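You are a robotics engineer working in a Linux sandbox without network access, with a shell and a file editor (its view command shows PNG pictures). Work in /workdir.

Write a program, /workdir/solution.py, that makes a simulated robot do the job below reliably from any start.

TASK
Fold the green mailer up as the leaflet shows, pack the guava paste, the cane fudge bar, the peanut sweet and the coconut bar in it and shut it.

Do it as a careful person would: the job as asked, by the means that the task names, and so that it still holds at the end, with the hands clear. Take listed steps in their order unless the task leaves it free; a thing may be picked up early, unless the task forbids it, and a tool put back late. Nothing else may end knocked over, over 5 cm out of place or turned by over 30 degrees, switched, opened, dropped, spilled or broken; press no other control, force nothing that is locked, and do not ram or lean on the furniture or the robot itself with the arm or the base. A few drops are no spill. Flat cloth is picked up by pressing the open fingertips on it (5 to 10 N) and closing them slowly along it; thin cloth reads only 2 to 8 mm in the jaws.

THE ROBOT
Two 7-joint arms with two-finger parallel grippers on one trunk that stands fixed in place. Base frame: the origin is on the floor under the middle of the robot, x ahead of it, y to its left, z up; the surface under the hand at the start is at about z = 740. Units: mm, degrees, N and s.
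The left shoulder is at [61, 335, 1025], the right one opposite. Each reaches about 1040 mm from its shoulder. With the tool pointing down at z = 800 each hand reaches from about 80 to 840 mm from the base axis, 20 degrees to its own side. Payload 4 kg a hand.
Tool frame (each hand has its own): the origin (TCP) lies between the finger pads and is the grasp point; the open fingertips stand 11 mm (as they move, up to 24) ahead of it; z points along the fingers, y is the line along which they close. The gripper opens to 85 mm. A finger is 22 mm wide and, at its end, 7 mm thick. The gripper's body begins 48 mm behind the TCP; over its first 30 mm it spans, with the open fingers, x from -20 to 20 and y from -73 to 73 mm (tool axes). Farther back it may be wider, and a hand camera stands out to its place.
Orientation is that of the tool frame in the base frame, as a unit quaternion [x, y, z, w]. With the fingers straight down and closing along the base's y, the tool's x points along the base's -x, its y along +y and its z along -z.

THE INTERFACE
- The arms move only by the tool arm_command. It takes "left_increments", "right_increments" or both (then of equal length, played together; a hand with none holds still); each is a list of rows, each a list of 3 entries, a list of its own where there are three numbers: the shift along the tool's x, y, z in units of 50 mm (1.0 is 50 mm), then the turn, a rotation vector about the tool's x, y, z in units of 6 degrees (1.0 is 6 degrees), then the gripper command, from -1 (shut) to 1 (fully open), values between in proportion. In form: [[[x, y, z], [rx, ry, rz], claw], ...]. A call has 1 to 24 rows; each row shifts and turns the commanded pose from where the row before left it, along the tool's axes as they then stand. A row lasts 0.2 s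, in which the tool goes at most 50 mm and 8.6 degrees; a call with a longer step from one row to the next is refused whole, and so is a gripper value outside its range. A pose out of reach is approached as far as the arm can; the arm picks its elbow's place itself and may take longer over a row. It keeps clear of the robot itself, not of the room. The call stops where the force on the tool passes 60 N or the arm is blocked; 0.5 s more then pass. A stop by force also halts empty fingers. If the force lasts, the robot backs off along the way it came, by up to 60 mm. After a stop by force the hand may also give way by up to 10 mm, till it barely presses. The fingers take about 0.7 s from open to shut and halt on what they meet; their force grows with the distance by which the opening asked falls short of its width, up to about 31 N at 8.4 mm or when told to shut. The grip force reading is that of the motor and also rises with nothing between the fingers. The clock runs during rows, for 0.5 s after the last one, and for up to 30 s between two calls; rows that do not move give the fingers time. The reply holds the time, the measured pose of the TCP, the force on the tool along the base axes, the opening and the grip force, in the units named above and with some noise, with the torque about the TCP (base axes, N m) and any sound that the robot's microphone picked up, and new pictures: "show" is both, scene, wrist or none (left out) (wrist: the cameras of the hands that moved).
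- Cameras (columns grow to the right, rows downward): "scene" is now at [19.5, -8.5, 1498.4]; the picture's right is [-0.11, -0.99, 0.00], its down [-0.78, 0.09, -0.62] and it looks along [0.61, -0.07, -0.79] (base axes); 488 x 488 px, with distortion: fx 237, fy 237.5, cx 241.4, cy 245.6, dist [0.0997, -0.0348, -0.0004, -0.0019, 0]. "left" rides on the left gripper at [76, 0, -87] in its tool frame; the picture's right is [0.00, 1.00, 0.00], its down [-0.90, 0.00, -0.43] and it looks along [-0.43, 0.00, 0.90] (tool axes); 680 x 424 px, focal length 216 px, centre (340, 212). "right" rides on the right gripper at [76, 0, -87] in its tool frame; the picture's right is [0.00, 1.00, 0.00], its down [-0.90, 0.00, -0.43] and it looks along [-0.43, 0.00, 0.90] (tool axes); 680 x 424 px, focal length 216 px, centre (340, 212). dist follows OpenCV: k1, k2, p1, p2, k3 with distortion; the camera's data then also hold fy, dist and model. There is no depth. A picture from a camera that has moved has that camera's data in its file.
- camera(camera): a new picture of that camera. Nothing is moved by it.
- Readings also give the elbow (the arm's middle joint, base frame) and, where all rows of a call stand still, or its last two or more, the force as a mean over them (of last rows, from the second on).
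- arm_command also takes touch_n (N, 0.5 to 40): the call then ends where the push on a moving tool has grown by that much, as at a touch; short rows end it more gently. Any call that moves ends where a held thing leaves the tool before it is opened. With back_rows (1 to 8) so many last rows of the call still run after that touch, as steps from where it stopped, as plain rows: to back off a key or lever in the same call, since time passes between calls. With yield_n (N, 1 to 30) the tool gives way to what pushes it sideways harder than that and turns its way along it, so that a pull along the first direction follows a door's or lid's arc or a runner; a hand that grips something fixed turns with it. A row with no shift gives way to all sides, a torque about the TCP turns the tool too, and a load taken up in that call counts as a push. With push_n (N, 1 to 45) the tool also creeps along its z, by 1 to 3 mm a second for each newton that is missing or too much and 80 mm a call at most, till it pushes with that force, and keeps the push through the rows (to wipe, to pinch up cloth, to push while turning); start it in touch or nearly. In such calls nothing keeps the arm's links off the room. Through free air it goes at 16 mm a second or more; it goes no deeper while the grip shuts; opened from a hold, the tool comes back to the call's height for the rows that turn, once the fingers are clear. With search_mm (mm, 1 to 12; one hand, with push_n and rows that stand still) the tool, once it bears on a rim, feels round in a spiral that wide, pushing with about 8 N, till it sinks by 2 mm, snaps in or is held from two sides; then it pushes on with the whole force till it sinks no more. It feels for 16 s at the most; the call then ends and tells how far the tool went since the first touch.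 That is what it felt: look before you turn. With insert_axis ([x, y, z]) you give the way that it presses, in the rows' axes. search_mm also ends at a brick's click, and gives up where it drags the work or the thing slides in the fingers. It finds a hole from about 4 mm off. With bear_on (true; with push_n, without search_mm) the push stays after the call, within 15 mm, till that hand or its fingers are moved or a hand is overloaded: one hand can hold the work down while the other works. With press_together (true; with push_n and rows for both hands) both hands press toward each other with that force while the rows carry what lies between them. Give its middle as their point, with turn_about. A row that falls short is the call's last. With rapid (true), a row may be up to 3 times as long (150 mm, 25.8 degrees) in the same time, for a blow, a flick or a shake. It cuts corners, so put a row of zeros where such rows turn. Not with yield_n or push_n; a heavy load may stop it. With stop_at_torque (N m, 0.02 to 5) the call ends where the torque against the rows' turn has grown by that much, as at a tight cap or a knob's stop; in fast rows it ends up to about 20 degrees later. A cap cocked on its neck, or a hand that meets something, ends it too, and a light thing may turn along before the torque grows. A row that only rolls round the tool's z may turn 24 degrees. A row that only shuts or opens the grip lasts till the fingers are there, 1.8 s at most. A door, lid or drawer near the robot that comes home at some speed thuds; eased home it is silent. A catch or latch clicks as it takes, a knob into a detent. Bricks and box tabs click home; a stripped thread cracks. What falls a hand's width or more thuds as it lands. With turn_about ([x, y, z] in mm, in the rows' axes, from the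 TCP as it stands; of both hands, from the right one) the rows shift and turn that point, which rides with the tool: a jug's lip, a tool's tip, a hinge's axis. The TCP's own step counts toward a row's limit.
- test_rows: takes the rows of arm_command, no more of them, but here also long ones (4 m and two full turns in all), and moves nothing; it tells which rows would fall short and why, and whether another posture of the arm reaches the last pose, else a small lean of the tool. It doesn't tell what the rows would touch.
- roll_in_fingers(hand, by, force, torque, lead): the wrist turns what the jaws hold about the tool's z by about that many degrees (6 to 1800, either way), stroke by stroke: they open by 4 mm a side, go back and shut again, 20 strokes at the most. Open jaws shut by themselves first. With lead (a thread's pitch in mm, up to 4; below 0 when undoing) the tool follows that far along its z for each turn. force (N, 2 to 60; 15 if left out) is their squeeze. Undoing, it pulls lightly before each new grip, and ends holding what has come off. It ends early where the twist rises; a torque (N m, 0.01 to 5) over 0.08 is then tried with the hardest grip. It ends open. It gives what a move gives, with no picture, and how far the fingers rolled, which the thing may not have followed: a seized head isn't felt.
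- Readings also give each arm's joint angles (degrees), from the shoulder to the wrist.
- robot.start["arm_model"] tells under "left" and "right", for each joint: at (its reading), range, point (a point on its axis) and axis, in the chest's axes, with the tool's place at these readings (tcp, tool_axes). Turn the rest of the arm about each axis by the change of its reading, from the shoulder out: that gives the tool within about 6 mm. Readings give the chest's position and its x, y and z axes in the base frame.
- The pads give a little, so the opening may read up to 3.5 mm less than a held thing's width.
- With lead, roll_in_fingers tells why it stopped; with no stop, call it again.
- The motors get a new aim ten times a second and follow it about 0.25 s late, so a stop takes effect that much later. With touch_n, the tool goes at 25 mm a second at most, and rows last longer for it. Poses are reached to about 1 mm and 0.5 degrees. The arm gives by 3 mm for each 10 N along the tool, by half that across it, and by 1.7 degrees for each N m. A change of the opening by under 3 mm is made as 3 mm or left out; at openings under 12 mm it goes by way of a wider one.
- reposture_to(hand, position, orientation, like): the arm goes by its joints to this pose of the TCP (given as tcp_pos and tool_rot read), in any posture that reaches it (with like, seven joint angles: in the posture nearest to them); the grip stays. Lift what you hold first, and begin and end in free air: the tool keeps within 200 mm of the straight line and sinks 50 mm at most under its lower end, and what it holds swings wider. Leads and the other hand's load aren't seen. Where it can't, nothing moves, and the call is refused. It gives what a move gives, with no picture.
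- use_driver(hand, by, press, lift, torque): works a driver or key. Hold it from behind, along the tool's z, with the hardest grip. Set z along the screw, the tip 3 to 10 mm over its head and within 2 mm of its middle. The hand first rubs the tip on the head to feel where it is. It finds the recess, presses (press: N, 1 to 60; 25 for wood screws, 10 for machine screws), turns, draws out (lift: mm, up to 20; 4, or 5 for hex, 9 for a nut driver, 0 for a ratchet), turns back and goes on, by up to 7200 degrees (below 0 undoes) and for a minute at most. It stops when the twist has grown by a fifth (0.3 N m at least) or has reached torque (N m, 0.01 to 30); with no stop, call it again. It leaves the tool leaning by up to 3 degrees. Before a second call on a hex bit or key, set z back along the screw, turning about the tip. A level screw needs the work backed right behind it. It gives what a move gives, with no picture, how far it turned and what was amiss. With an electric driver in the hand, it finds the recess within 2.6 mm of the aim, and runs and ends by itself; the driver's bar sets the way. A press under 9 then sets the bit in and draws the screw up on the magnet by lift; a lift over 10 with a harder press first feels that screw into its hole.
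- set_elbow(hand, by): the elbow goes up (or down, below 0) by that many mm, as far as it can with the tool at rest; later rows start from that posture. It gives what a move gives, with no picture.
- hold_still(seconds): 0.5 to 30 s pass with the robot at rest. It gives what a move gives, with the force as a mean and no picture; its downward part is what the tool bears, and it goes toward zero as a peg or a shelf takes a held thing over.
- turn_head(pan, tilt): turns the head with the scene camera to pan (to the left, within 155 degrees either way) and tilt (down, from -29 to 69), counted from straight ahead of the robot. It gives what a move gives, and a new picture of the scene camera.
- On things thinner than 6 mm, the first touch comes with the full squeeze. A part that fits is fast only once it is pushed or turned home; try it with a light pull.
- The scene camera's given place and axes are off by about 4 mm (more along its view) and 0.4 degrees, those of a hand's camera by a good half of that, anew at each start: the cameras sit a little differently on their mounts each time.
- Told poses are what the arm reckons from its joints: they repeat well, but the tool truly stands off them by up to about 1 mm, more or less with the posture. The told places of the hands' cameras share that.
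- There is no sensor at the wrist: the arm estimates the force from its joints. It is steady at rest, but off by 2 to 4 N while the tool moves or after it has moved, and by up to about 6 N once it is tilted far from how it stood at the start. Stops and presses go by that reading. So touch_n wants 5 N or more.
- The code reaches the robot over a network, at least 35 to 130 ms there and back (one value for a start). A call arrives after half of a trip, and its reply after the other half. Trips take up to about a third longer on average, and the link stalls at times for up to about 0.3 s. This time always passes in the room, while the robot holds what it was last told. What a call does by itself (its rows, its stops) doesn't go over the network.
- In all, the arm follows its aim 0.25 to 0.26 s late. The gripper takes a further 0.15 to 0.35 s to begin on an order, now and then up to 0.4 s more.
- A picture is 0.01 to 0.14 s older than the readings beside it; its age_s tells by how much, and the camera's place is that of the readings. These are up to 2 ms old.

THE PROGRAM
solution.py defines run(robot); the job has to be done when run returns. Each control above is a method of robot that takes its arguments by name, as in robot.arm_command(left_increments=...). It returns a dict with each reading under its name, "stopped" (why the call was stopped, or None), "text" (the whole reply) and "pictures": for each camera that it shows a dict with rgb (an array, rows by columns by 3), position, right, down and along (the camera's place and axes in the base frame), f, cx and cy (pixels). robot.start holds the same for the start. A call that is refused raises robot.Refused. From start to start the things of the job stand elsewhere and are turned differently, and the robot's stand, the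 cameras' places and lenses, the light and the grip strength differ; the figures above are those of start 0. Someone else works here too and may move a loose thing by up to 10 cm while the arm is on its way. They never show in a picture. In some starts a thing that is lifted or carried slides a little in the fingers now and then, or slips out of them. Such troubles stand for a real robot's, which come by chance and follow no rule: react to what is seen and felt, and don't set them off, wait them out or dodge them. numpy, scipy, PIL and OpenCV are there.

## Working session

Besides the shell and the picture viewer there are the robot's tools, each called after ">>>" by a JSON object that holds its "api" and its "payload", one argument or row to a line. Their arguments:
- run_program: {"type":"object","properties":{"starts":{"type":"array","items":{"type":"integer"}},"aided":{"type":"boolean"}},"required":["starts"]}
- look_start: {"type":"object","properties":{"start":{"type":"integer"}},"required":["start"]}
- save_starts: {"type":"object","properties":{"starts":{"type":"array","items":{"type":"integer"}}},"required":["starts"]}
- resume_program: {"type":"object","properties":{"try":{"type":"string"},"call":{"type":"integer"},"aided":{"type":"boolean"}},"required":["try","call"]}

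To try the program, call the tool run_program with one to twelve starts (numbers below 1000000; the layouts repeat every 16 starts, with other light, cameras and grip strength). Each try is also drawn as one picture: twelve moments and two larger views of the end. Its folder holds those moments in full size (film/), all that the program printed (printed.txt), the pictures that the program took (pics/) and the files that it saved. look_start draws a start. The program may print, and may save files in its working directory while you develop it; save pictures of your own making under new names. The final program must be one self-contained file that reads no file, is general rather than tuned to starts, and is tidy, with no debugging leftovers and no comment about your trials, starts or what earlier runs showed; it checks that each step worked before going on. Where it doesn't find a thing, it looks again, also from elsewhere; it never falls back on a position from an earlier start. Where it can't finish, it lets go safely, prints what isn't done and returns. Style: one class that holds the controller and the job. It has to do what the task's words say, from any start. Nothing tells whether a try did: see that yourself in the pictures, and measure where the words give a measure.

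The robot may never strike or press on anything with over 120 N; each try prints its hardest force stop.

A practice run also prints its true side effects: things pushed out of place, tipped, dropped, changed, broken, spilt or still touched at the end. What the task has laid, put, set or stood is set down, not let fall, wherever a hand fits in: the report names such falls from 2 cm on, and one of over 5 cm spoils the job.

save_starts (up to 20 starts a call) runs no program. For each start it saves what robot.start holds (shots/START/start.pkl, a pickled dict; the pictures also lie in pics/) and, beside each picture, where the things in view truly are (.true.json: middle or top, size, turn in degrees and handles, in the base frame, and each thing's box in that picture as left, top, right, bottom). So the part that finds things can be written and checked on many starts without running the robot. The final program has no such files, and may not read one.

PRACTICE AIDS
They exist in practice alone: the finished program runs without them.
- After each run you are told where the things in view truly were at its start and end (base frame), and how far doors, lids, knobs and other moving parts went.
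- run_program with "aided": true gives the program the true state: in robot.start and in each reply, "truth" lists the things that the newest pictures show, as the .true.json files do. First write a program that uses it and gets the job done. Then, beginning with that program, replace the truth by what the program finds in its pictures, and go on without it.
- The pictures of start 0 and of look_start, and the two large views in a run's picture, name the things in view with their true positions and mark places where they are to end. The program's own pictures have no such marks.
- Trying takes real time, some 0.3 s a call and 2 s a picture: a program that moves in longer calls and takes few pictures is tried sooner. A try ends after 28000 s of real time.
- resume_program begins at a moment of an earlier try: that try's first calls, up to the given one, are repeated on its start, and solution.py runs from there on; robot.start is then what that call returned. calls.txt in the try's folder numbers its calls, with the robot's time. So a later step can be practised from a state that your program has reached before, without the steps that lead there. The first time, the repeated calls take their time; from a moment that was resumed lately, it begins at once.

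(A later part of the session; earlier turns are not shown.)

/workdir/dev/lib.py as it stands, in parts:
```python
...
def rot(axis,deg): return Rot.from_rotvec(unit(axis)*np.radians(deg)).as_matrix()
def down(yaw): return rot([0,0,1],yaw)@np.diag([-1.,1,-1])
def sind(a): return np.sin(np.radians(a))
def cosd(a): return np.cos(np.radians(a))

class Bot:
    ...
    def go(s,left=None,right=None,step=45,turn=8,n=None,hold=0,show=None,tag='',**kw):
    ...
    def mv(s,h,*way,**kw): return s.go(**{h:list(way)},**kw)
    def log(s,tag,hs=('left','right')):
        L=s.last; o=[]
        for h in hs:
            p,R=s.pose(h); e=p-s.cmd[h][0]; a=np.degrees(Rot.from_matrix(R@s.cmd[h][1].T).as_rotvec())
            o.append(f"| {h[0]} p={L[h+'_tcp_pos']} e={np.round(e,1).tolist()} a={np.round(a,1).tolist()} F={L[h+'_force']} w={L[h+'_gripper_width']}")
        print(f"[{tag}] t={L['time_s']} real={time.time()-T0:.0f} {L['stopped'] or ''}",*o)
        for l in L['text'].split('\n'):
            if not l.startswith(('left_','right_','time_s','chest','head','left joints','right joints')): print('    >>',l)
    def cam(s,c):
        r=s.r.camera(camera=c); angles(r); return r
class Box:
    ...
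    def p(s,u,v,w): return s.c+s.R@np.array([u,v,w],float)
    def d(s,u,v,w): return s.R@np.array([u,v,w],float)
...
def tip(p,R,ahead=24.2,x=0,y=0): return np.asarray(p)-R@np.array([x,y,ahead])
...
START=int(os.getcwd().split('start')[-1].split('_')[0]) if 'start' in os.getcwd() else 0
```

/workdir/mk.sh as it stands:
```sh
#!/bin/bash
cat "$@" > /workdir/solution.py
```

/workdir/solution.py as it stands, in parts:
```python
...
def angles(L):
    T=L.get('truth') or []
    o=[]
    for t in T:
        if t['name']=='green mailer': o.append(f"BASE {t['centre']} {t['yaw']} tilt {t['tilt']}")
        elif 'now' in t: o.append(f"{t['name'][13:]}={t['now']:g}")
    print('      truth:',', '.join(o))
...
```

>>> {"api": "run_program", "payload": {
  "starts": [10,26,42,58],
  "aided": true
}}

```text
start 10: the program ran to its end; ended at 16 s after 12 calls; force stops 0; side effects: sweet box is still touched; picture: runs/006_start10/film.png
truly, at the start (base frame, mm): green mailer middle [569.0, -45.0, 741.0], turned -87.0 degrees; guava paste middle [524.0, 336.0, 750.0], turned -89.0 degrees; green mailer inside top [573.0, -44.0, 743.0], turned -87.0 degrees; cane fudge bar middle [772.0, 323.0, 750.0], turned -90.0 degrees; peanut sweet middle [505.0, -361.0, 749.0], turned 149.0 degrees; coconut bar middle [772.0, -266.0, 749.0], turned 136.0 degrees; green mailer right front ear middle [494.0, -163.0, 741.0], turned to -0.0 degrees (shut 90.0, open 0.0); green mailer right inner wall middle [580.0, -231.0, 741.0], turned to 0.0 degrees (shut 90.0, open 0.0); green mailer right wall top middle [578.0, -199.0, 741.0], turned to 0.0 degrees (shut 90.0, open 0.0); green mailer right outer wall middle [576.0, -167.0, 741.0], turned to -0.0 degrees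 (shut 90.0, open 0.0); green mailer left inner wall middle [559.0, 142.0, 741.0], turned to 0.0 degrees (shut 90.0, open 0.0); green mailer right back ear middle [657.0, -154.0, 741.0], turned to 0.0 degrees (shut 90.0, open 0.0); green mailer front wall middle [487.0, -49.0, 741.0], turned to 0.0 degrees (shut 90.0, open 0.0); green mailer left wall top middle [561.0, 110.0, 741.0], turned to 0.0 degrees (shut 90.0, open 0.0); green mailer left front ear middle [482.0, 64.0, 741.0], turned to -0.0 degrees (shut 90.0, open 0.0); green mailer left outer wall middle [563.0, 78.0, 741.0], turned to -0.0 degrees (shut 90.0, open 0.0)
truly, at the end (base frame, mm): green mailer middle [576.0, -46.0, 741.0], turned -87.0 degrees; guava paste middle [524.0, 336.0, 750.0], turned -89.0 degrees; green mailer inside top [580.0, -46.0, 743.0], turned -87.0 degrees; cane fudge bar middle [772.0, 323.0, 750.0], turned -90.0 degrees; peanut sweet middle [505.0, -361.0, 749.0], turned 149.0 degrees; coconut bar middle [772.0, -266.0, 749.0], turned 136.0 degrees; green mailer back wall middle [659.0, -42.0, 742.0], turned to 0.0 degrees (shut 90.0, open 0.0); green mailer front wall middle [493.0, -50.0, 742.0], turned to 0.0 degrees (shut 90.0, open 0.0); green mailer right back ear middle [663.0, -156.0, 742.0], turned to 0.0 degrees (shut 90.0, open 0.0); green mailer right outer wall middle [582.0, -169.0, 742.0], turned to 0.0 degrees (shut 90.0, open 0.0); green mailer right front ear middle [500.0, -164.0, 742.0], turned to 0.0 degrees (shut 90.0, open 0.0); green mailer right wall top middle [583.0, -201.0, 742.0], turned to -0.0 degrees (shut 90.0, open 0.0); green mailer lid middle [740.0, -38.0, 742.0], turned to -0.0 degrees (shut 90.0, open 0.0); green mailer left back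 ear middle [652.0, 71.0, 742.0], turned to 0.0 degrees (shut 90.0, open 0.0); green mailer right lid wing middle [746.0, -141.0, 742.0], turned to 0.0 degrees (shut 90.0, open 0.0); green mailer left outer wall middle [570.0, 76.0, 742.0], turned to 0.0 degrees (shut 90.0, open 0.0)
truly, parts that move: green mailer right front ear turns from 90 (shut) to 0 (open) degrees: -0 at the start, -0 to -0 on the way, 0 at the end; green mailer right inner wall turns from 90 (shut) to 0 (open) degrees: 0 at the start, 0 to 0 on the way, 0 at the end; green mailer right wall top turns from 90 (shut) to 0 (open) degrees: 0 at the start, 0 to 0 on the way, -0 at the end; green mailer right outer wall turns from 90 (shut) to 0 (open) degrees: -0 at the start, -0 to -0 on the way, 0 at the end; green mailer left inner wall turns from 90 (shut) to 0 (open) degrees: 0 at the start, 0 to 0 on the way, 0 at the end; green mailer right back ear turns from 90 (shut) to 0 (open) degrees: 0 at the start, 0 to 0 on the way, 0 at the end; green mailer front wall turns from 90 (shut) to 0 (open) degrees: 0 at the start, 0 to 9.6 on the way, 0 at the end; green mailer left wall top turns from 90 (shut) to 0 (open) degrees: 0 at the start, 0 to 0 on the way, 0 at the end

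start 26: the program ran to its end; ended at 15 s after 12 calls; force stops 0; side effects: sweet box is still touched; picture: runs/006_start26/film.png
truly, at the start (base frame, mm): green mailer middle [569.0, -45.0, 741.0], turned -87.0 degrees; guava paste middle [524.0, 336.0, 750.0], turned -89.0 degrees; green mailer inside top [573.0, -44.0, 743.0], turned -87.0 degrees; cane fudge bar middle [772.0, 323.0, 750.0], turned -90.0 degrees; peanut sweet middle [505.0, -361.0, 749.0], turned 149.0 degrees; coconut bar middle [772.0, -266.0, 749.0], turned 136.0 degrees; green mailer left inner wall middle [559.0, 142.0, 741.0], turned to 0.0 degrees (shut 90.0, open 0.0); green mailer left wall top middle [561.0, 110.0, 741.0], turned to 0.0 degrees (shut 90.0, open 0.0); green mailer left outer wall middle [563.0, 78.0, 741.0], turned to -0.0 degrees (shut 90.0, open 0.0); green mailer left front ear middle [482.0, 64.0, 741.0], turned to -0.0 degrees (shut 90.0, open 0.0); green mailer right front ear middle [494.0, -163.0, 741.0], turned to -0.0 degrees (shut 90.0, open 0.0); green mailer left back ear middle [645.0, 73.0, 741.0], turned to 0.0 degrees (shut 90.0, open 0.0); green mailer right inner wall middle [580.0, -231.0, 741.0], turned to 0.0 degrees (shut 90.0, open 0.0); green mailer right wall top middle [578.0, -199.0, 741.0], turned to 0.0 degrees (shut 90.0, open 0.0); green mailer right outer wall middle [576.0, -167.0, 741.0], turned to -0.0 degrees (shut 90.0, open 0.0); green mailer front wall middle [487.0, -49.0, 741.0], turned to 0.0 degrees (shut 90.0, open 0.0)
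truly, at the end (base frame, mm): green mailer middle [575.0, -47.0, 741.0], turned -87.0 degrees; guava paste middle [524.0, 336.0, 750.0], turned -89.0 degrees; green mailer inside top [579.0, -47.0, 743.0], turned -87.0 degrees; cane fudge bar middle [772.0, 323.0, 750.0], turned -90.0 degrees; peanut sweet middle [505.0, -361.0, 749.0], turned 149.0 degrees; coconut bar middle [772.0, -266.0, 749.0], turned 136.0 degrees; green mailer back wall middle [658.0, -42.0, 742.0], turned to 0.0 degrees (shut 90.0, open 0.0); green mailer front wall middle [492.0, -51.0, 742.0], turned to 0.6 degrees (shut 90.0, open 0.0); green mailer right back ear middle [662.0, -156.0, 742.0], turned to 0.0 degrees (shut 90.0, open 0.0); green mailer right outer wall middle [581.0, -169.0, 742.0], turned to 0.0 degrees (shut 90.0, open 0.0); green mailer right front ear middle [499.0, -164.0, 742.0], turned to 0.0 degrees (shut 90.0, open 0.0); green mailer lid middle [739.0, -38.0, 742.0], turned to -0.0 degrees (shut 90.0, open 0.0); green mailer right wall top middle [583.0, -201.0, 742.0], turned to -0.0 degrees (shut 90.0, open 0.0); green mailer left back ear middle [650.0, 71.0, 742.0], turned to 0.0 degrees (shut 90.0, open 0.0); green mailer right lid wing middle [745.0, -141.0, 742.0], turned to 0.0 degrees (shut 90.0, open 0.0); green mailer left outer wall middle [568.0, 76.0, 742.0], turned to 0.0 degrees (shut 90.0, open 0.0)
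truly, parts that move: green mailer left inner wall turns from 90 (shut) to 0 (open) degrees: 0 at the start, 0 to 0 on the way, 0 at the end; green mailer left wall top turns from 90 (shut) to 0 (open) degrees: 0 at the start, 0 to 0 on the way, 0 at the end; green mailer left outer wall turns from 90 (shut) to 0 (open) degrees: -0 at the start, -0 to -0 on the way, 0 at the end; green mailer left front ear turns from 90 (shut) to 0 (open) degrees: -0 at the start, -0 to -0 on the way, 0 at the end; green mailer right front ear turns from 90 (shut) to 0 (open) degrees: -0 at the start, -0 to -0 on the way, 0 at the end; green mailer left back ear turns from 90 (shut) to 0 (open) degrees: 0 at the start, 0 to 0 on the way, 0 at the end; green mailer right inner wall turns from 90 (shut) to 0 (open) degrees: 0 at the start, 0 to 0 on the way, 0 at the end; green mailer right wall top turns from 90 (shut) to 0 (open) degrees: 0 at the start, 0 to 0 on the way, -0 at the end

start 42: the program ran to its end; ended at 28 s after 17 calls; force stops 0; side effects: none; picture: runs/006_start42/film.png
truly, at the start (base frame, mm): green mailer middle [569.0, -45.0, 741.0], turned -87.0 degrees; guava paste middle [524.0, 336.0, 750.0], turned -89.0 degrees; green mailer inside top [573.0, -44.0, 743.0], turned -87.0 degrees; cane fudge bar middle [772.0, 323.0, 750.0], turned -90.0 degrees; peanut sweet middle [505.0, -361.0, 749.0], turned 149.0 degrees; coconut bar middle [772.0, -266.0, 749.0], turned 136.0 degrees; green mailer left inner wall middle [559.0, 142.0, 741.0], turned to 0.0 degrees (shut 90.0, open 0.0); green mailer right inner wall middle [580.0, -231.0, 741.0], turned to 0.0 degrees (shut 90.0, open 0.0); green mailer left wall top middle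 [561.0, 110.0, 741.0], turned to 0.0 degrees (shut 90.0, open 0.0); green mailer right wall top middle [578.0, -199.0, 741.0], turned to 0.0 degrees (shut 90.0, open 0.0); green mailer right front ear middle [494.0, -163.0, 741.0], turned to -0.0 degrees (shut 90.0, open 0.0); green mailer left outer wall middle [563.0, 78.0, 741.0], turned to -0.0 degrees (shut 90.0, open 0.0); green mailer right outer wall middle [576.0, -167.0, 741.0], turned to -0.0 degrees (shut 90.0, open 0.0); green mailer left front ear middle [482.0, 64.0, 741.0], turned to -0.0 degrees (shut 90.0, open 0.0); green mailer left back ear middle [645.0, 73.0, 741.0], turned to 0.0 degrees (shut 90.0, open 0.0); green mailer right back ear middle [657.0, -154.0, 741.0], turned to 0.0 degrees (shut 90.0, open 0.0)
truly, at the end (base frame, mm): green mailer middle [498.0, -47.0, 744.0], turned -87.0 degrees; guava paste middle [524.0, 336.0, 750.0], turned -89.0 degrees; green mailer inside top [502.0, -47.0, 745.0], turned -87.0 degrees; cane fudge bar middle [772.0, 323.0, 750.0], turned -90.0 degrees; coconut bar middle [772.0, -266.0, 749.0], turned 136.0 degrees; green mailer front wall middle [415.0, -52.0, 742.0], turned to -5.2 degrees (shut 90.0, open 0.0); green mailer back wall middle [581.0, -42.0, 743.0], turned to -0.0 degrees (shut 90.0, open 0.0); green mailer right front ear middle [423.0, -165.0, 743.0], turned to 1.4 degrees (shut 90.0, open 0.0); green mailer right outer wall middle [505.0, -169.0, 744.0], turned to 0.0 degrees (shut 90.0, open 0.0); green mailer right back ear middle [586.0, -156.0, 743.0], turned to 0.1 degrees (shut 90.0, open 0.0); green mailer lid middle [662.0, -38.0, 742.0], turned to 0.4 degrees (shut 90.0, open 0.0); green mailer left back ear middle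 [573.0, 71.0, 742.0], turned to 0.1 degrees (shut 90.0, open 0.0); green mailer right wall top middle [507.0, -202.0, 744.0], turned to 0.0 degrees (shut 90.0, open 0.0); green mailer left outer wall middle [491.0, 75.0, 743.0], turned to 0.1 degrees (shut 90.0, open 0.0); green mailer left front ear middle [410.0, 61.0, 741.0], turned to 0.0 degrees (shut 90.0, open 0.0); green mailer right lid wing middle [669.0, -141.0, 743.0], turned to 0.0 degrees (shut 90.0, open 0.0)
truly, parts that move: green mailer left inner wall turns from 90 (shut) to 0 (open) degrees: 0 at the start, 0 to 0 on the way, 0 at the end; green mailer right inner wall turns from 90 (shut) to 0 (open) degrees: 0 at the start, 0 to 0 on the way, 0 at the end; green mailer left wall top turns from 90 (shut) to 0 (open) degrees: 0 at the start, 0 to 0 on the way, -0 at the end; green mailer right wall top turns from 90 (shut) to 0 (open) degrees: 0 at the start, 0 to 0 on the way, 0 at the end; green mailer right front ear turns from 90 (shut) to 0 (open) degrees: -0 at the start, -0 to 1.6 on the way, 1.4 at the end; green mailer left outer wall turns from 90 (shut) to 0 (open) degrees: -0 at the start, -0 to 0.1 on the way, 0.1 at the end; green mailer right outer wall turns from 90 (shut) to 0 (open) degrees: -0 at the start, -0 to -0 on the way, 0 at the end; green mailer left front ear turns from 90 (shut) to 0 (open) degrees: -0 at the start, -0 to -0 on the way, 0 at the end

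start 58: the program ran to its end; ended at 13 s after 10 calls; force stops 0; side effects: sweet box is still touched; picture: runs/006_start58/film.png
truly, at the start (base frame, mm): green mailer middle [569.0, -45.0, 741.0], turned -87.0 degrees; guava paste middle [524.0, 336.0, 750.0], turned -89.0 degrees; green mailer inside top [573.0, -44.0, 743.0], turned -87.0 degrees; cane fudge bar middle [772.0, 323.0, 750.0], turned -90.0 degrees; peanut sweet middle [505.0, -361.0, 749.0], turned 149.0 degrees; coconut bar middle [772.0, -266.0, 749.0], turned 136.0 degrees; green mailer right front ear middle [494.0, -163.0, 741.0], turned to -0.0 degrees (shut 90.0, open 0.0); green mailer right wall top middle [578.0, -199.0, 741.0], turned to 0.0 degrees (shut 90.0, open 0.0); green mailer right inner wall middle [580.0, -231.0, 741.0], turned to 0.0 degrees (shut 90.0, open 0.0); green mailer right outer wall middle [576.0, -167.0, 741.0], turned to -0.0 degrees (shut 90.0, open 0.0); green mailer front wall middle [487.0, -49.0, 741.0], turned to 0.0 degrees (shut 90.0, open 0.0); green mailer right back ear middle [657.0, -154.0, 741.0], turned to 0.0 degrees (shut 90.0, open 0.0); green mailer left inner wall middle [559.0, 142.0, 741.0], turned to 0.0 degrees (shut 90.0, open 0.0); green mailer left wall top middle [561.0, 110.0, 741.0], turned to 0.0 degrees (shut 90.0, open 0.0); green mailer left outer wall middle [563.0, 78.0, 741.0], turned to -0.0 degrees (shut 90.0, open 0.0); green mailer left front ear middle [482.0, 64.0, 741.0], turned to -0.0 degrees (shut 90.0, open 0.0)
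truly, at the end (base frame, mm): green mailer middle [571.0, -46.0, 741.0], turned -87.0 degrees; guava paste middle [524.0, 336.0, 750.0], turned -89.0 degrees; green mailer inside top [575.0, -46.0, 743.0], turned -87.0 degrees; cane fudge bar middle [772.0, 323.0, 750.0], turned -90.0 degrees; peanut sweet middle [505.0, -361.0, 749.0], turned 149.0 degrees; coconut bar middle [772.0, -266.0, 749.0], turned 136.0 degrees; green mailer right inner wall middle [581.0, -232.0, 742.0], turned to 0.0 degrees (shut 90.0, open 0.0); green mailer right outer wall middle [578.0, -168.0, 742.0], turned to 0.0 degrees (shut 90.0, open 0.0); green mailer front wall middle [488.0, -50.0, 742.0], turned to 0.0 degrees (shut 90.0, open 0.0); green mailer back wall middle [654.0, -41.0, 742.0], turned to 0.0 degrees (shut 90.0, open 0.0); green mailer right wall top middle [579.0, -200.0, 742.0], turned to -0.0 degrees (shut 90.0, open 0.0); green mailer right front ear middle [496.0, -164.0, 742.0], turned to 0.0 degrees (shut 90.0, open 0.0); green mailer right back ear middle [659.0, -155.0, 742.0], turned to 0.0 degrees (shut 90.0, open 0.0); green mailer left outer wall middle [564.0, 77.0, 742.0], turned to 0.0 degrees (shut 90.0, open 0.0); green mailer lid middle [735.0, -37.0, 742.0], turned to -0.0 degrees (shut 90.0, open 0.0); green mailer right lid wing middle [741.0, -140.0, 742.0], turned to 0.0 degrees (shut 90.0, open 0.0)
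truly, parts that move: green mailer right front ear turns from 90 (shut) to 0 (open) degrees: -0 at the start, -0 to -0 on the way, 0 at the end; green mailer right wall top turns from 90 (shut) to 0 (open) degrees: 0 at the start, 0 to 0 on the way, -0 at the end; green mailer right inner wall turns from 90 (shut) to 0 (open) degrees: 0 at the start, 0 to 0 on the way, 0 at the end; green mailer right outer wall turns from 90 (shut) to 0 (open) degrees: -0 at the start, -0 to -0 on the way, 0 at the end; green mailer front wall turns from 90 (shut) to 0 (open) degrees: 0 at the start, 0 to 0 on the way, 0 at the end; green mailer right back ear turns from 90 (shut) to 0 (open) degrees: 0 at the start, 0 to 0 on the way, 0 at the end; green mailer left inner wall turns from 90 (shut) to 0 (open) degrees: 0 at the start, 0 to 0 on the way, 0 at the end; green mailer left wall top turns from 90 (shut) to 0 (open) degrees: 0 at the start, 0 to 0 on the way, 0 at the end
```

```bash
cd /workdir; sed -i "s/elif 'now' in t: o/elif 'now' in t and abs(t['now'])>0.2: o/" dev/lib.py; for s in 10 26 42 58; do echo == $s; cat runs/006_start$s/log.txt | sed -E 's/, [a-z ]*=-?0(,|$)/\1/g; s/, [a-z ]*=-?0(,|$)/\1/g; s/, [a-z ]*=-?0(,|$)/\1/g;s/, [a-z ]*=-?0(,|$)/\1/g; s/ a=\[[^]]*\]//g' | cut -c1-220; done
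```

```text
== 10
[a] t=3.1 real=11  | l p=[604.8, -70.3, 785.9] e=[-0.6, -0.1, -0.6] F=[-0.6, -1.0, -1.2] w=0.0 | r p=[439.7, -77.2, 784.4] e=[0.2, -0.4, 0.2] F=[-1.4, 0.2, 0.3] w=0.0
[down] t=4.7 real=19  | l p=[606.5, -71.3, 768.4] e=[1.1, -1.1, 21.9] F=[-9.9, 6.6, 31.6] w=0.0 | r p=[445.2, -76.3, 764.6] e=[-0.3, 0.2, 0.1] F=[-0.7, 0.2, 0.0] w=0.0
[v-110] t=6.2 real=29  | r p=[449.7, -76.5, 764.4] e=[0.2, -0.2, -0.1] F=[-3.4, -0.2, 0.3] w=0.0
[] t=6.2 real=29  | l p=[607.6, -71.8, 768.5] e=[2.2, -1.6, 22.0] F=[-8.9, 5.2, 28.4] w=0.0
[v-107] t=7.0 real=35  | r p=[450.6, -76.7, 764.5] e=[-1.9, -0.6, 0.0] F=[-5.5, -0.3, 0.6] w=0.0
[] t=7.0 real=35  | l p=[608.1, -72.0, 768.5] e=[2.7, -1.8, 22.0] F=[-7.7, 3.2, 27.8] w=0.0
[v-104] t=7.8 real=43  | r p=[452.6, -76.1, 764.5] e=[-2.9, -0.1, 0.0] F=[-8.7, -1.9, 0.2] w=0.0
[] t=7.8 real=43  | l p=[609.8, -72.2, 768.3] e=[4.4, -2.0, 21.8] F=[-4.8, 2.2, 25.4] w=0.0
[v-102] t=8.6 real=52  | r p=[454.0, -76.1, 764.3] e=[-3.5, -0.2, -0.2] F=[-9.8, -1.2, 0.4] w=0.0
[] t=8.6 real=52  | l p=[610.9, -72.5, 768.5] e=[5.5, -2.3, 22.0] F=[-3.0, 1.7, 24.8] w=0.0
[(1, 2, 3)] t=9.8 real=63  | r p=[454.2, -76.0, 765.7] e=[-3.3, -0.1, -1.7] F=[-9.4, -0.5, -1.2] w=0.0
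      truth: BASE [576.0, -46.0, 741.0] -87.0 tilt 0, front wall=1.4
[(4, 5, 6)] t=11.0 real=73  | r p=[454.5, -76.2, 768.9] e=[-3.2, -0.3, -1.5] F=[-8.5, -0.8, -1.2] w=0.0
      truth: BASE [576.0, -46.0, 741.0] -87.0 tilt 0, front wall=4.6
[(8, 10, 12)] t=12.2 real=83  | r p=[455.2, -76.0, 773.9] e=[-3.3, -0.2, -2.2] F=[-8.9, -1.2, -3.2] w=0.0
      truth: BASE [576.0, -46.0, 742.0] -87.0 tilt 0, front wall=9.6
[(15, 18, 21)] t=13.4 real=93  | r p=[461.3, -75.5, 784.9] e=[0.7, 0.2, 0.3] F=[-1.2, 0.1, -1.4] w=0.0
      truth: BASE [576.0, -46.0, 741.0] -87.0 tilt 0
[45] t=15.1 real=103  | r p=[471.7, -74.9, 798.9] e=[0.2, 0.2, 0.5] F=[-2.1, -0.6, 0.0] w=0.0
      truth: BASE [576.0, -46.0, 741.0] -87.0 tilt 0
[back] t=15.9 real=107  | r p=[449.5, -76.8, 809.0] e=[0.0, -0.5, -0.2] F=[0.0, 0.7, -0.3] w=0.0
      truth: BASE [576.0, -46.0, 741.0] -87.0 tilt 0
== 26
[a] t=3.0 real=9  | l p=[605.7, -69.6, 785.8] e=[0.3, 0.6, -0.7] F=[-0.6, -0.8, -1.5] w=0.0 | r p=[437.7, -77.5, 783.2] e=[-0.5, -0.6, -0.4] F=[-0.3, 1.2, 1.2] w=0.0
[down] t=4.5 real=17  | l p=[607.3, -71.0, 768.5] e=[1.9, -0.8, 22.0] F=[-9.4, 5.4, 29.7] w=0.0 | r p=[443.5, -77.1, 764.4] e=[-0.7, -0.5, 2.3] F=[-2.7, -0.2, 8.7] w=0.0
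[v-110] t=5.2 real=20  | r p=[445.8, -76.4, 764.6] e=[-2.4, -0.0, 2.5] F=[-5.8, -0.2, 8.2] w=0.0
[] t=5.2 real=20  | l p=[607.3, -71.0, 768.5] e=[1.9, -0.8, 22.0] F=[-9.5, 5.5, 29.9] w=0.0
[v-107] t=6.0 real=25  | r p=[448.5, -75.3, 764.4] e=[-2.7, 0.9, 2.3] F=[-6.3, -0.1, 7.7] w=0.0
[] t=6.0 real=25  | l p=[607.4, -71.0, 768.5] e=[2.0, -0.8, 22.0] F=[-9.3, 5.2, 29.4] w=0.0
[v-104] t=6.7 real=32  | r p=[449.7, -75.4, 764.5] e=[-4.5, 0.6, 2.4] F=[-8.6, 0.4, 8.5] w=0.0
[] t=6.7 real=32  | l p=[608.4, -71.4, 768.4] e=[3.0, -1.2, 21.9] F=[-7.6, 4.2, 27.9] w=0.0
[v-102] t=7.5 real=39  | r p=[450.4, -75.1, 764.2] e=[-5.8, 0.8, 2.1] F=[-11.0, 0.0, 9.1] w=0.0
[] t=7.5 real=39  | l p=[609.0, -71.7, 768.6] e=[3.6, -1.5, 22.1] F=[-6.6, 3.9, 28.0] w=0.0
[(1, 2, 3)] t=8.6 real=51  | r p=[451.8, -75.5, 764.5] e=[-4.5, 0.4, -0.5] F=[-8.5, 0.3, 2.1] w=0.0
      truth: BASE [574.0, -47.0, 741.0] -87.0 tilt 0
[(4, 5, 6)] t=9.8 real=60  | r p=[451.8, -75.5, 766.8] e=[-4.7, 0.4, -1.1] F=[-6.1, 1.4, -2.2] w=0.0
      truth: BASE [574.0, -47.0, 741.0] -87.0 tilt 0, front wall=2.2
[(8, 10, 12)] t=11.1 real=68  | r p=[457.0, -76.5, 773.4] e=[-0.3, -0.6, -0.3] F=[-1.1, 0.4, -1.8] w=0.0
      truth: BASE [575.0, -47.0, 741.0] -87.0 tilt 0, front wall=0.6
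[(15, 18, 21)] t=12.2 real=76  | r p=[459.0, -76.4, 781.9] e=[-0.4, -0.6, -0.3] F=[-1.5, 0.7, -1.2] w=0.0
      truth: BASE [575.0, -47.0, 741.0] -87.0 tilt 0, front wall=0.6
[45] t=13.8 real=84  | r p=[469.7, -75.6, 795.9] e=[-0.6, -0.4, -0.1] F=[-1.9, 1.6, -0.9] w=0.0
      truth: BASE [575.0, -47.0, 741.0] -87.0 tilt 0, front wall=0.6
[back] t=14.5 real=90  | r p=[447.7, -76.8, 808.3] e=[-0.5, -0.4, -0.3] F=[1.7, 0.5, 0.1] w=0.0
      truth: BASE [575.0, -47.0, 741.0] -87.0 tilt 0, front wall=0.6
== 42
[a] t=2.2 real=6  | l p=[599.4, -44.3, 770.5] e=[0.4, -0.9, -0.5] F=[-1.4, -0.4, 1.2] w=85.3
[down] t=3.3 real=12  | l p=[599.4, -43.9, 753.3] e=[0.4, -0.5, 4.3] F=[-0.1, 2.4, 7.0] w=85.7
      truth: BASE [570.0, -45.0, 741.0] -87.0 tilt 0
[slid] t=5.3 real=25  | l p=[505.5, -45.6, 753.4] e=[3.5, -0.6, 4.4] F=[2.3, -1.1, 6.2] w=85.7
      truth: BASE [498.0, -48.0, 741.0] -87.0 tilt 0, front wall=0.1, left outer wall=0.1, left back ear=0.1, right back ear=0.1, right front ear=0.1
[up] t=6.1 real=30  | l p=[501.9, -44.5, 775.9] e=[-0.1, 0.5, -0.1] F=[-0.8, 1.0, 0.6] w=85.3
      truth: BASE [498.0, -48.0, 742.0] -87.0 tilt 0, front wall=0.1, left outer wall=0.1, left back ear=0.1, right back ear=0.1, right front ear=0.1
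[a] t=11.2 real=46  | l p=[525.8, -60.5, 784.2] e=[-7.6, 5.4, -2.4] F=[-3.0, -0.6, 1.8] w=0.0 | r p=[395.7, -153.2, 871.1] e=[64.5, -67.4, 140.5] F=[-0.1, 2.0, -0.6] w=0.0
    >> right hand out of reach, approached as far as the arm can: row 9 (row 9: joint 4 at its end (1 is at the shoulder); short by 13.0 mm and 4.0 degrees)
[down] t=11.9 real=52  | l p=[527.9, -61.9, 776.5] e=[-5.5, 4.0, 21.9] F=[-0.1, -1.9, 0.1] w=0.0 | r p=[395.9, -150.7, 868.4] e=[12.7, -67.6, 137.8] F=[0.8, 1.1, 2.3] w=0.0
    >> right hand out of reach, approached as far as the arm can: row 1 (row 1: joint 4 at its end (1 is at the shoulder); short by 6.0 mm and 1.0 degrees)
      truth: BASE [498.0, -48.0, 742.0] -87.0 tilt 0, right back ear=0.1, front wall=0.1, right front ear=0.1, left back ear=0.1, left outer wall=0.1
[-98,-5] t=15.3 real=65  | r p=[385.0, -90.0, 759.6] e=[1.8, -6.9, 9.0] F=[-6.4, -14.3, 25.5] w=0.0
      truth: BASE [496.0, -47.0, 751.0] -87.0 tilt 2, front wall=-19.5, back wall=-0.2, right front ear=1.6, right back ear=0.1, lid=0.1, left back ear=0.1, left outer wall=0.1
[-98,5] t=16.1 real=70  | r p=[383.2, -85.0, 762.0] e=[0.0, -1.9, 1.4] F=[-2.6, -3.0, 4.9] w=0.0
      truth: BASE [497.0, -47.0, 749.0] -87.0 tilt 1, front wall=-12, back wall=-0.4, right front ear=1.4, right back ear=0.1, lid=0.1, left back ear=0.1, left outer wall=0.1
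[-90,20] t=17.0 real=75  | r p=[391.8, -83.2, 775.1] e=[0.6, -0.5, -0.5] F=[-3.0, -0.7, -1.3] w=0.0
      truth: BASE [498.0, -47.0, 744.0] -87.0 tilt 1, front wall=-5.2, right front ear=1.4, right back ear=0.1, lid=0.4, left back ear=0.1, left outer wall=0.1
[back] t=17.8 real=80  | r p=[366.8, -85.1, 765.5] e=[0.6, -1.1, -0.1] F=[1.5, 1.0, -1.6] w=0.0
      truth: BASE [498.0, -47.0, 744.0] -87.0 tilt 1, front wall=-5.2, right front ear=1.4, right back ear=0.1, lid=0.4, left back ear=0.1, left outer wall=0.1
[-75,30] t=19.4 real=87  | r p=[406.9, -82.4, 785.8] e=[0.8, -0.5, 0.2] F=[-2.0, 1.4, -1.7] w=0.0
      truth: BASE [498.0, -47.0, 744.0] -87.0 tilt 1, front wall=-5.2, right front ear=1.4, right back ear=0.1, lid=0.4, left back ear=0.1, left outer wall=0.1
[-58,38] t=20.3 real=91  | r p=[424.0, -82.0, 794.3] e=[0.9, -1.0, 0.7] F=[-1.9, 1.3, -0.8] w=0.0
      truth: BASE [498.0, -47.0, 744.0] -87.0 tilt 1, front wall=-5.2, right front ear=1.4, right back ear=0.1, lid=0.4, left back ear=0.1, left outer wall=0.1
[back] t=21.1 real=95  | r p=[382.1, -85.0, 785.4] e=[0.9, -1.8, -0.2] F=[0.8, 0.9, 1.3] w=0.0
      truth: BASE [498.0, -47.0, 744.0] -87.0 tilt 1, front wall=-5.2, right front ear=1.4, right back ear=0.1, lid=0.4, left back ear=0.1, left outer wall=0.1
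[over] t=22.9 real=101  | r p=[446.9, -81.6, 791.2] e=[0.8, -1.8, 0.6] F=[-1.8, 0.4, -1.7] w=0.0
      truth: BASE [498.0, -47.0, 744.0] -87.0 tilt 1, front wall=-5.2, right front ear=1.4, right back ear=0.1, lid=0.4, left back ear=0.1, left outer wall=0.1
[back] t=23.8 real=105  | r p=[381.6, -84.4, 785.6] e=[0.4, -1.2, 0.0] F=[0.8, 2.1, -0.8] w=0.0
      truth: BASE [498.0, -47.0, 744.0] -87.0 tilt 1, front wall=-5.2, right front ear=1.4, right back ear=0.1, lid=0.4, left back ear=0.1, left outer wall=0.1
      truth: BASE [498.0, -47.0, 744.0] -87.0 tilt 1, front wall=-5.2, right front ear=1.4, right back ear=0.1, lid=0.4, left back ear=0.1, left outer wall=0.1
== 58
[a] t=3.1 real=11  | l p=[571.3, -87.0, 785.6] e=[0.1, 0.0, -0.9] F=[0.5, 0.3, -2.1] w=0.0 | r p=[580.3, -277.3, 784.5] e=[-0.9, -0.1, 0.3] F=[0.7, -0.3, -0.3] w=0.0
[down] t=5.4 real=23  | l p=[572.8, -88.4, 768.4] e=[1.6, -1.4, 21.9] F=[-9.3, 8.0, 30.2] w=0.0 | r p=[580.4, -270.0, 764.0] e=[-0.4, 0.2, 0.3] F=[1.6, -1.2, -0.2] w=0.0
[u212] t=6.2 real=28  | r p=[580.2, -265.0, 764.6] e=[-0.3, -0.8, 0.9] F=[-0.1, -2.0, 2.8] w=0.0
[] t=6.2 real=28  | l p=[572.9, -88.4, 768.4] e=[1.7, -1.4, 21.9] F=[-9.3, 8.2, 30.2] w=0.0
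[u209] t=6.9 real=31  | r p=[580.7, -262.7, 766.5] e=[0.4, -1.5, 2.8] F=[1.1, -3.1, 3.2] w=0.0
[] t=6.9 real=31  | l p=[572.9, -88.4, 768.4] e=[1.7, -1.4, 21.9] F=[-9.1, 8.0, 30.0] w=0.0
[u206] t=7.7 real=36  | r p=[581.0, -259.8, 766.4] e=[0.8, -1.6, 2.7] F=[0.1, -4.1, 4.7] w=0.0
[] t=7.7 real=36  | l p=[572.9, -88.4, 768.4] e=[1.7, -1.4, 21.9] F=[-9.0, 7.9, 29.9] w=0.0
[(1, 2, 3)] t=8.8 real=45  | r p=[580.1, -258.0, 770.4] e=[-0.1, 0.1, 0.5] F=[0.3, -0.3, 1.0] w=0.0
      truth: BASE [571.0, -46.0, 741.0] -87.0 tilt 0
[(4, 5, 6)] t=10.0 real=53  | r p=[579.9, -257.5, 777.1] e=[-0.2, 0.1, 1.0] F=[-0.5, -0.8, -0.6] w=0.0
      truth: BASE [571.0, -46.0, 741.0] -87.0 tilt 0
[(8, 10, 12)] t=11.2 real=61  | r p=[579.8, -255.2, 789.2] e=[-0.2, 0.5, 0.8] F=[0.8, -1.3, 0.3] w=0.0
      truth: BASE [571.0, -46.0, 741.0] -87.0 tilt 0
[(15, 18, 21)] t=12.3 real=67  | r p=[579.6, -250.4, 806.8] e=[-0.2, 0.3, 0.5] F=[0.6, -1.3, 0.1] w=0.0
      truth: BASE [571.0, -46.0, 741.0] -87.0 tilt 0
[back] t=13.1 real=72  | r p=[580.3, -272.5, 810.0] e=[-0.6, -0.3, 0.8] F=[1.0, -1.4, -0.5] w=0.0
      truth: BASE [571.0, -46.0, 741.0] -87.0 tilt 0
```

```bash
cd /workdir; cat > lg.sh <<'E'
#!/bin/bash
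for f in "$@"; do echo == $f; cat /workdir/runs/$f/log.txt | sed -E 's/ a=\[[^]]*\]//g; s/ real=[0-9]*//; s/ w=0.0//g' | cut -c1-230; done
E
chmod +x lg.sh
cat > dev/e6.py <<'E'
def base(b): 
    m=[t for t in b.last['truth'] if t['name']=='green mailer'][0]
    return Box(m['centre'],m['yaw'])
def run(robot):
    b=Bot(robot); B=base(b); k=START//16
    dz=[0,-10][k]
    RL=down(3)
    b.go(left=[(tip(B.p(0,20,20),RL,ahead=11),RL,85)],right=[([450,-250,900],rot([0,1,0],-20)@down(0),0)],tag='a')
    b.mv('left',(tip(B.p(0,20,dz),RL,ahead=11),),step=8,tag='down')
    b.mv('left',(None,down(23)),turn=4,tag='turn20',show='wrist')
    b.mv('left',(None,down(0)),turn=8,tag='turn-23',show='wrist')
    B=base(b); p=b.cmd['left'][0]
    b.mv('left',(p+[-40,0,0],),step=5,tag='slow40',show='wrist')
    B=base(b); p=b.cmd['left'][0]
    b.mv('left',(p+[472-B.c[0],0,0],),step=25,tag='fast',show='wrist')
    b.mv('left',(b.cmd['left'][0]+[0,0,40],),tag='up',show='wrist')
    B=base(b)
    RL=rot(B.d(0,1,0),-20)@down(90)
    R0=rot([0,1,0],-35)@down(B.yaw+90)
    def P(v,w): return tip(B.p(0,v,w),R0,x=-11)
    b.go(left=[(tip(B.p(0,30,20),RL,x=-11),RL,0)],right=[(P(-125,60),R0,0)],tag='a')
    b.go(left=[(tip(B.p(0,30,-10),RL,x=-11),RL,0)],right=[(P(-120,0),),(P(-100,-28),)],step=15,tag='down',show='wrist')
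    def arc(a,r=42): return P(-54-r*cosd(a)-1.25*sind(a),1.25+r*sind(a)-1.25*cosd(a))
    b.mv('right',(P(-92,-28),),(P(-92,0),),step=10,tag='lift',hold=1,show='wrist')
    b.mv('right',(P(-92,14),),step=10,tag='lift',hold=1,show='wrist')
    b.mv('right',(P(-120,14),),tag='back',show='wrist')
    for a in [(60,90,105),(75,120)][k]:
        b.mv('right',(P(-92,14),),(arc(45),),*[(arc(x),) for x in range(60,a+1,15)],step=12,tag=f'arc{a}',hold=1,show='wrist')
        b.mv('right',(P(-110,25),),step=20,tag='back',show='wrist')
    b.r.hold_still(seconds=4); b.cam('right')
E
./mk.sh dev/lib.py dev/e6.py
```

```text
(no output)
```

>>> {"api": "run_program", "payload": {
  "starts": [10,26],
  "aided": true
}}

```text
start 10: the program ran to its end; ended at 36 s after 20 calls; force stops 0; side effects: sweet box is still touched; picture: runs/007_start10/film.png
truly, at the start (base frame, mm): green mailer middle [569.0, -45.0, 741.0], turned -87.0 degrees; guava paste middle [524.0, 336.0, 750.0], turned -89.0 degrees; green mailer inside top [573.0, -44.0, 743.0], turned -87.0 degrees; cane fudge bar middle [772.0, 323.0, 750.0], turned -90.0 degrees; peanut sweet middle [505.0, -361.0, 749.0], turned 149.0 degrees; coconut bar middle [772.0, -266.0, 749.0], turned 136.0 degrees; green mailer right front ear middle [494.0, -163.0, 741.0], turned to -0.0 degrees (shut 90.0, open 0.0); green mailer right inner wall middle [580.0, -231.0, 741.0], turned to 0.0 degrees (shut 90.0, open 0.0); green mailer right wall top middle [578.0, -199.0, 741.0], turned to 0.0 degrees (shut 90.0, open 0.0); green mailer right outer wall middle [576.0, -167.0, 741.0], turned to -0.0 degrees (shut 90.0, open 0.0); green mailer left inner wall middle [559.0, 142.0, 741.0],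 turned to 0.0 degrees (shut 90.0, open 0.0); green mailer right back ear middle [657.0, -154.0, 741.0], turned to 0.0 degrees (shut 90.0, open 0.0); green mailer front wall middle [487.0, -49.0, 741.0], turned to 0.0 degrees (shut 90.0, open 0.0); green mailer left wall top middle [561.0, 110.0, 741.0], turned to 0.0 degrees (shut 90.0, open 0.0); green mailer left front ear middle [482.0, 64.0, 741.0], turned to -0.0 degrees (shut 90.0, open 0.0); green mailer left outer wall middle [563.0, 78.0, 741.0], turned to -0.0 degrees (shut 90.0, open 0.0)
truly, at the end (base frame, mm): green mailer middle [496.0, -47.0, 741.0], turned -86.0 degrees; guava paste middle [524.0, 336.0, 750.0], turned -89.0 degrees; green mailer inside top [500.0, -47.0, 743.0], turned -86.0 degrees; cane fudge bar middle [772.0, 323.0, 750.0], turned -90.0 degrees; peanut sweet middle [505.0, -361.0, 749.0], turned 149.0 degrees; coconut bar middle [772.0, -266.0, 749.0], turned 136.0 degrees; green mailer back wall middle [579.0, -41.0, 741.0], turned to 0.0 degrees (shut 90.0, open 0.0); green mailer front wall middle [413.0, -53.0, 742.0], turned to 0.1 degrees (shut 90.0, open 0.0); green mailer right back ear middle [586.0, -154.0, 742.0], turned to 0.1 degrees (shut 90.0, open 0.0); green mailer right outer wall middle [505.0, -169.0, 742.0], turned to 0.9 degrees (shut 90.0, open 0.0); green mailer left front ear middle [406.0, 60.0, 742.0], turned to -0.0 degrees (shut 90.0, open 0.0); green mailer left back ear middle [568.0, 72.0, 742.0], turned to 0.0 degrees (shut 90.0, open 0.0); green mailer left outer wall middle [486.0, 75.0, 742.0], turned to 0.9 degrees (shut 90.0, open 0.0); green mailer right front ear middle [423.0, -167.0, 742.0], turned to 0.0 degrees (shut 90.0, open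 0.0); green mailer lid middle [660.0, -35.0, 742.0], turned to 0.2 degrees (shut 90.0, open 0.0); green mailer right wall top middle [507.0, -202.0, 742.0], turned to -0.0 degrees (shut 90.0, open 0.0)
truly, parts that move: green mailer right front ear turns from 90 (shut) to 0 (open) degrees: -0 at the start, -0 to -0 on the way, 0 at the end; green mailer right inner wall turns from 90 (shut) to 0 (open) degrees: 0 at the start, 0 to 0 on the way, 0 at the end; green mailer right wall top turns from 90 (shut) to 0 (open) degrees: 0 at the start, 0 to 0 on the way, -0 at the end; green mailer right outer wall turns from 90 (shut) to 0 (open) degrees: -0 at the start, -0 to 1 on the way, 0.9 at the end; green mailer left inner wall turns from 90 (shut) to 0 (open) degrees: 0 at the start, 0 to 0 on the way, 0 at the end; green mailer right back ear turns from 90 (shut) to 0 (open) degrees: 0 at the start, 0 to 0.1 on the way, 0.1 at the end; green mailer front wall turns from 90 (shut) to 0 (open) degrees: 0 at the start, 0 to 14.1 on the way, 0.1 at the end; green mailer left wall top turns from 90 (shut) to 0 (open) degrees: 0 at the start, 0 to 0 on the way, 0 at the end

start 26: the program ran to its end; ended at 32 s after 18 calls; force stops 0; side effects: sweet box is still touched; picture: runs/007_start26/film.png
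truly, at the start (base frame, mm): green mailer middle [569.0, -45.0, 741.0], turned -87.0 degrees; guava paste middle [524.0, 336.0, 750.0], turned -89.0 degrees; green mailer inside top [573.0, -44.0, 743.0], turned -87.0 degrees; cane fudge bar middle [772.0, 323.0, 750.0], turned -90.0 degrees; peanut sweet middle [505.0, -361.0, 749.0], turned 149.0 degrees; coconut bar middle [772.0, -266.0, 749.0], turned 136.0 degrees; green mailer left inner wall middle [559.0, 142.0, 741.0], turned to 0.0 degrees (shut 90.0, open 0.0); green mailer left wall top middle [561.0, 110.0, 741.0], turned to 0.0 degrees (shut 90.0, open 0.0); green mailer left outer wall middle [563.0, 78.0, 741.0], turned to -0.0 degrees (shut 90.0, open 0.0); green mailer left front ear middle [482.0, 64.0, 741.0], turned to -0.0 degrees (shut 90.0, open 0.0); green mailer right front ear middle [494.0, -163.0, 741.0], turned to -0.0 degrees (shut 90.0, open 0.0); green mailer left back ear middle [645.0, 73.0, 741.0], turned to 0.0 degrees (shut 90.0, open 0.0); green mailer right inner wall middle [580.0, -231.0, 741.0], turned to 0.0 degrees (shut 90.0, open 0.0); green mailer right wall top middle [578.0, -199.0, 741.0], turned to 0.0 degrees (shut 90.0, open 0.0); green mailer right outer wall middle [576.0, -167.0, 741.0], turned to -0.0 degrees (shut 90.0, open 0.0); green mailer front wall middle [487.0, -49.0, 741.0], turned to 0.0 degrees (shut 90.0, open 0.0)
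truly, at the end (base frame, mm): green mailer middle [478.0, -47.0, 741.0], turned -87.0 degrees; guava paste middle [524.0, 336.0, 750.0], turned -89.0 degrees; green mailer inside top [482.0, -47.0, 743.0], turned -87.0 degrees; cane fudge bar middle [772.0, 323.0, 750.0], turned -90.0 degrees; peanut sweet middle [505.0, -361.0, 749.0], turned 149.0 degrees; green mailer back wall middle [561.0, -43.0, 742.0], turned to 0.0 degrees (shut 90.0, open 0.0); green mailer front wall middle [395.0, -51.0, 741.0], turned to -0.0 degrees (shut 90.0, open 0.0); green mailer right back ear middle [565.0, -157.0, 742.0], turned to 0.1 degrees (shut 90.0, open 0.0); green mailer right outer wall middle [484.0, -169.0, 742.0], turned to 0.8 degrees (shut 90.0, open 0.0); green mailer left back ear middle [554.0, 70.0, 742.0], turned to 0.1 degrees (shut 90.0, open 0.0); green mailer left front ear middle [391.0, 62.0, 742.0], turned to 0.0 degrees (shut 90.0, open 0.0); green mailer left outer wall middle [472.0, 75.0, 742.0], turned to 0.8 degrees (shut 90.0, open 0.0); green mailer right front ear middle [402.0, -165.0, 742.0], turned to 0.1 degrees (shut 90.0, open 0.0); green mailer lid middle [642.0, -39.0, 742.0], turned to 0.1 degrees (shut 90.0, open 0.0); green mailer right wall top middle [485.0, -202.0, 742.0], turned to -0.0 degrees (shut 90.0, open 0.0); green mailer left wall top middle [470.0, 108.0, 742.0], turned to -0.0 degrees (shut 90.0, open 0.0)
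truly, parts that move: green mailer left inner wall turns from 90 (shut) to 0 (open) degrees: 0 at the start, 0 to 0 on the way, 0 at the end; green mailer left wall top turns from 90 (shut) to 0 (open) degrees: 0 at the start, 0 to 0 on the way, -0 at the end; green mailer left outer wall turns from 90 (shut) to 0 (open) degrees: -0 at the start, -0 to 0.8 on the way, 0.8 at the end; green mailer left front ear turns from 90 (shut) to 0 (open) degrees: -0 at the start, -0 to 0.1 on the way, 0 at the end; green mailer right front ear turns from 90 (shut) to 0 (open) degrees: -0 at the start, -0 to 0.2 on the way, 0.1 at the end; green mailer left back ear turns from 90 (shut) to 0 (open) degrees: 0 at the start, 0 to 0.1 on the way, 0.1 at the end; green mailer right inner wall turns from 90 (shut) to 0 (open) degrees: 0 at the start, 0 to 0 on the way, 0 at the end; green mailer right wall top turns from 90 (shut) to 0 (open) degrees: 0 at the start, 0 to 0 on the way, -0 at the end
```

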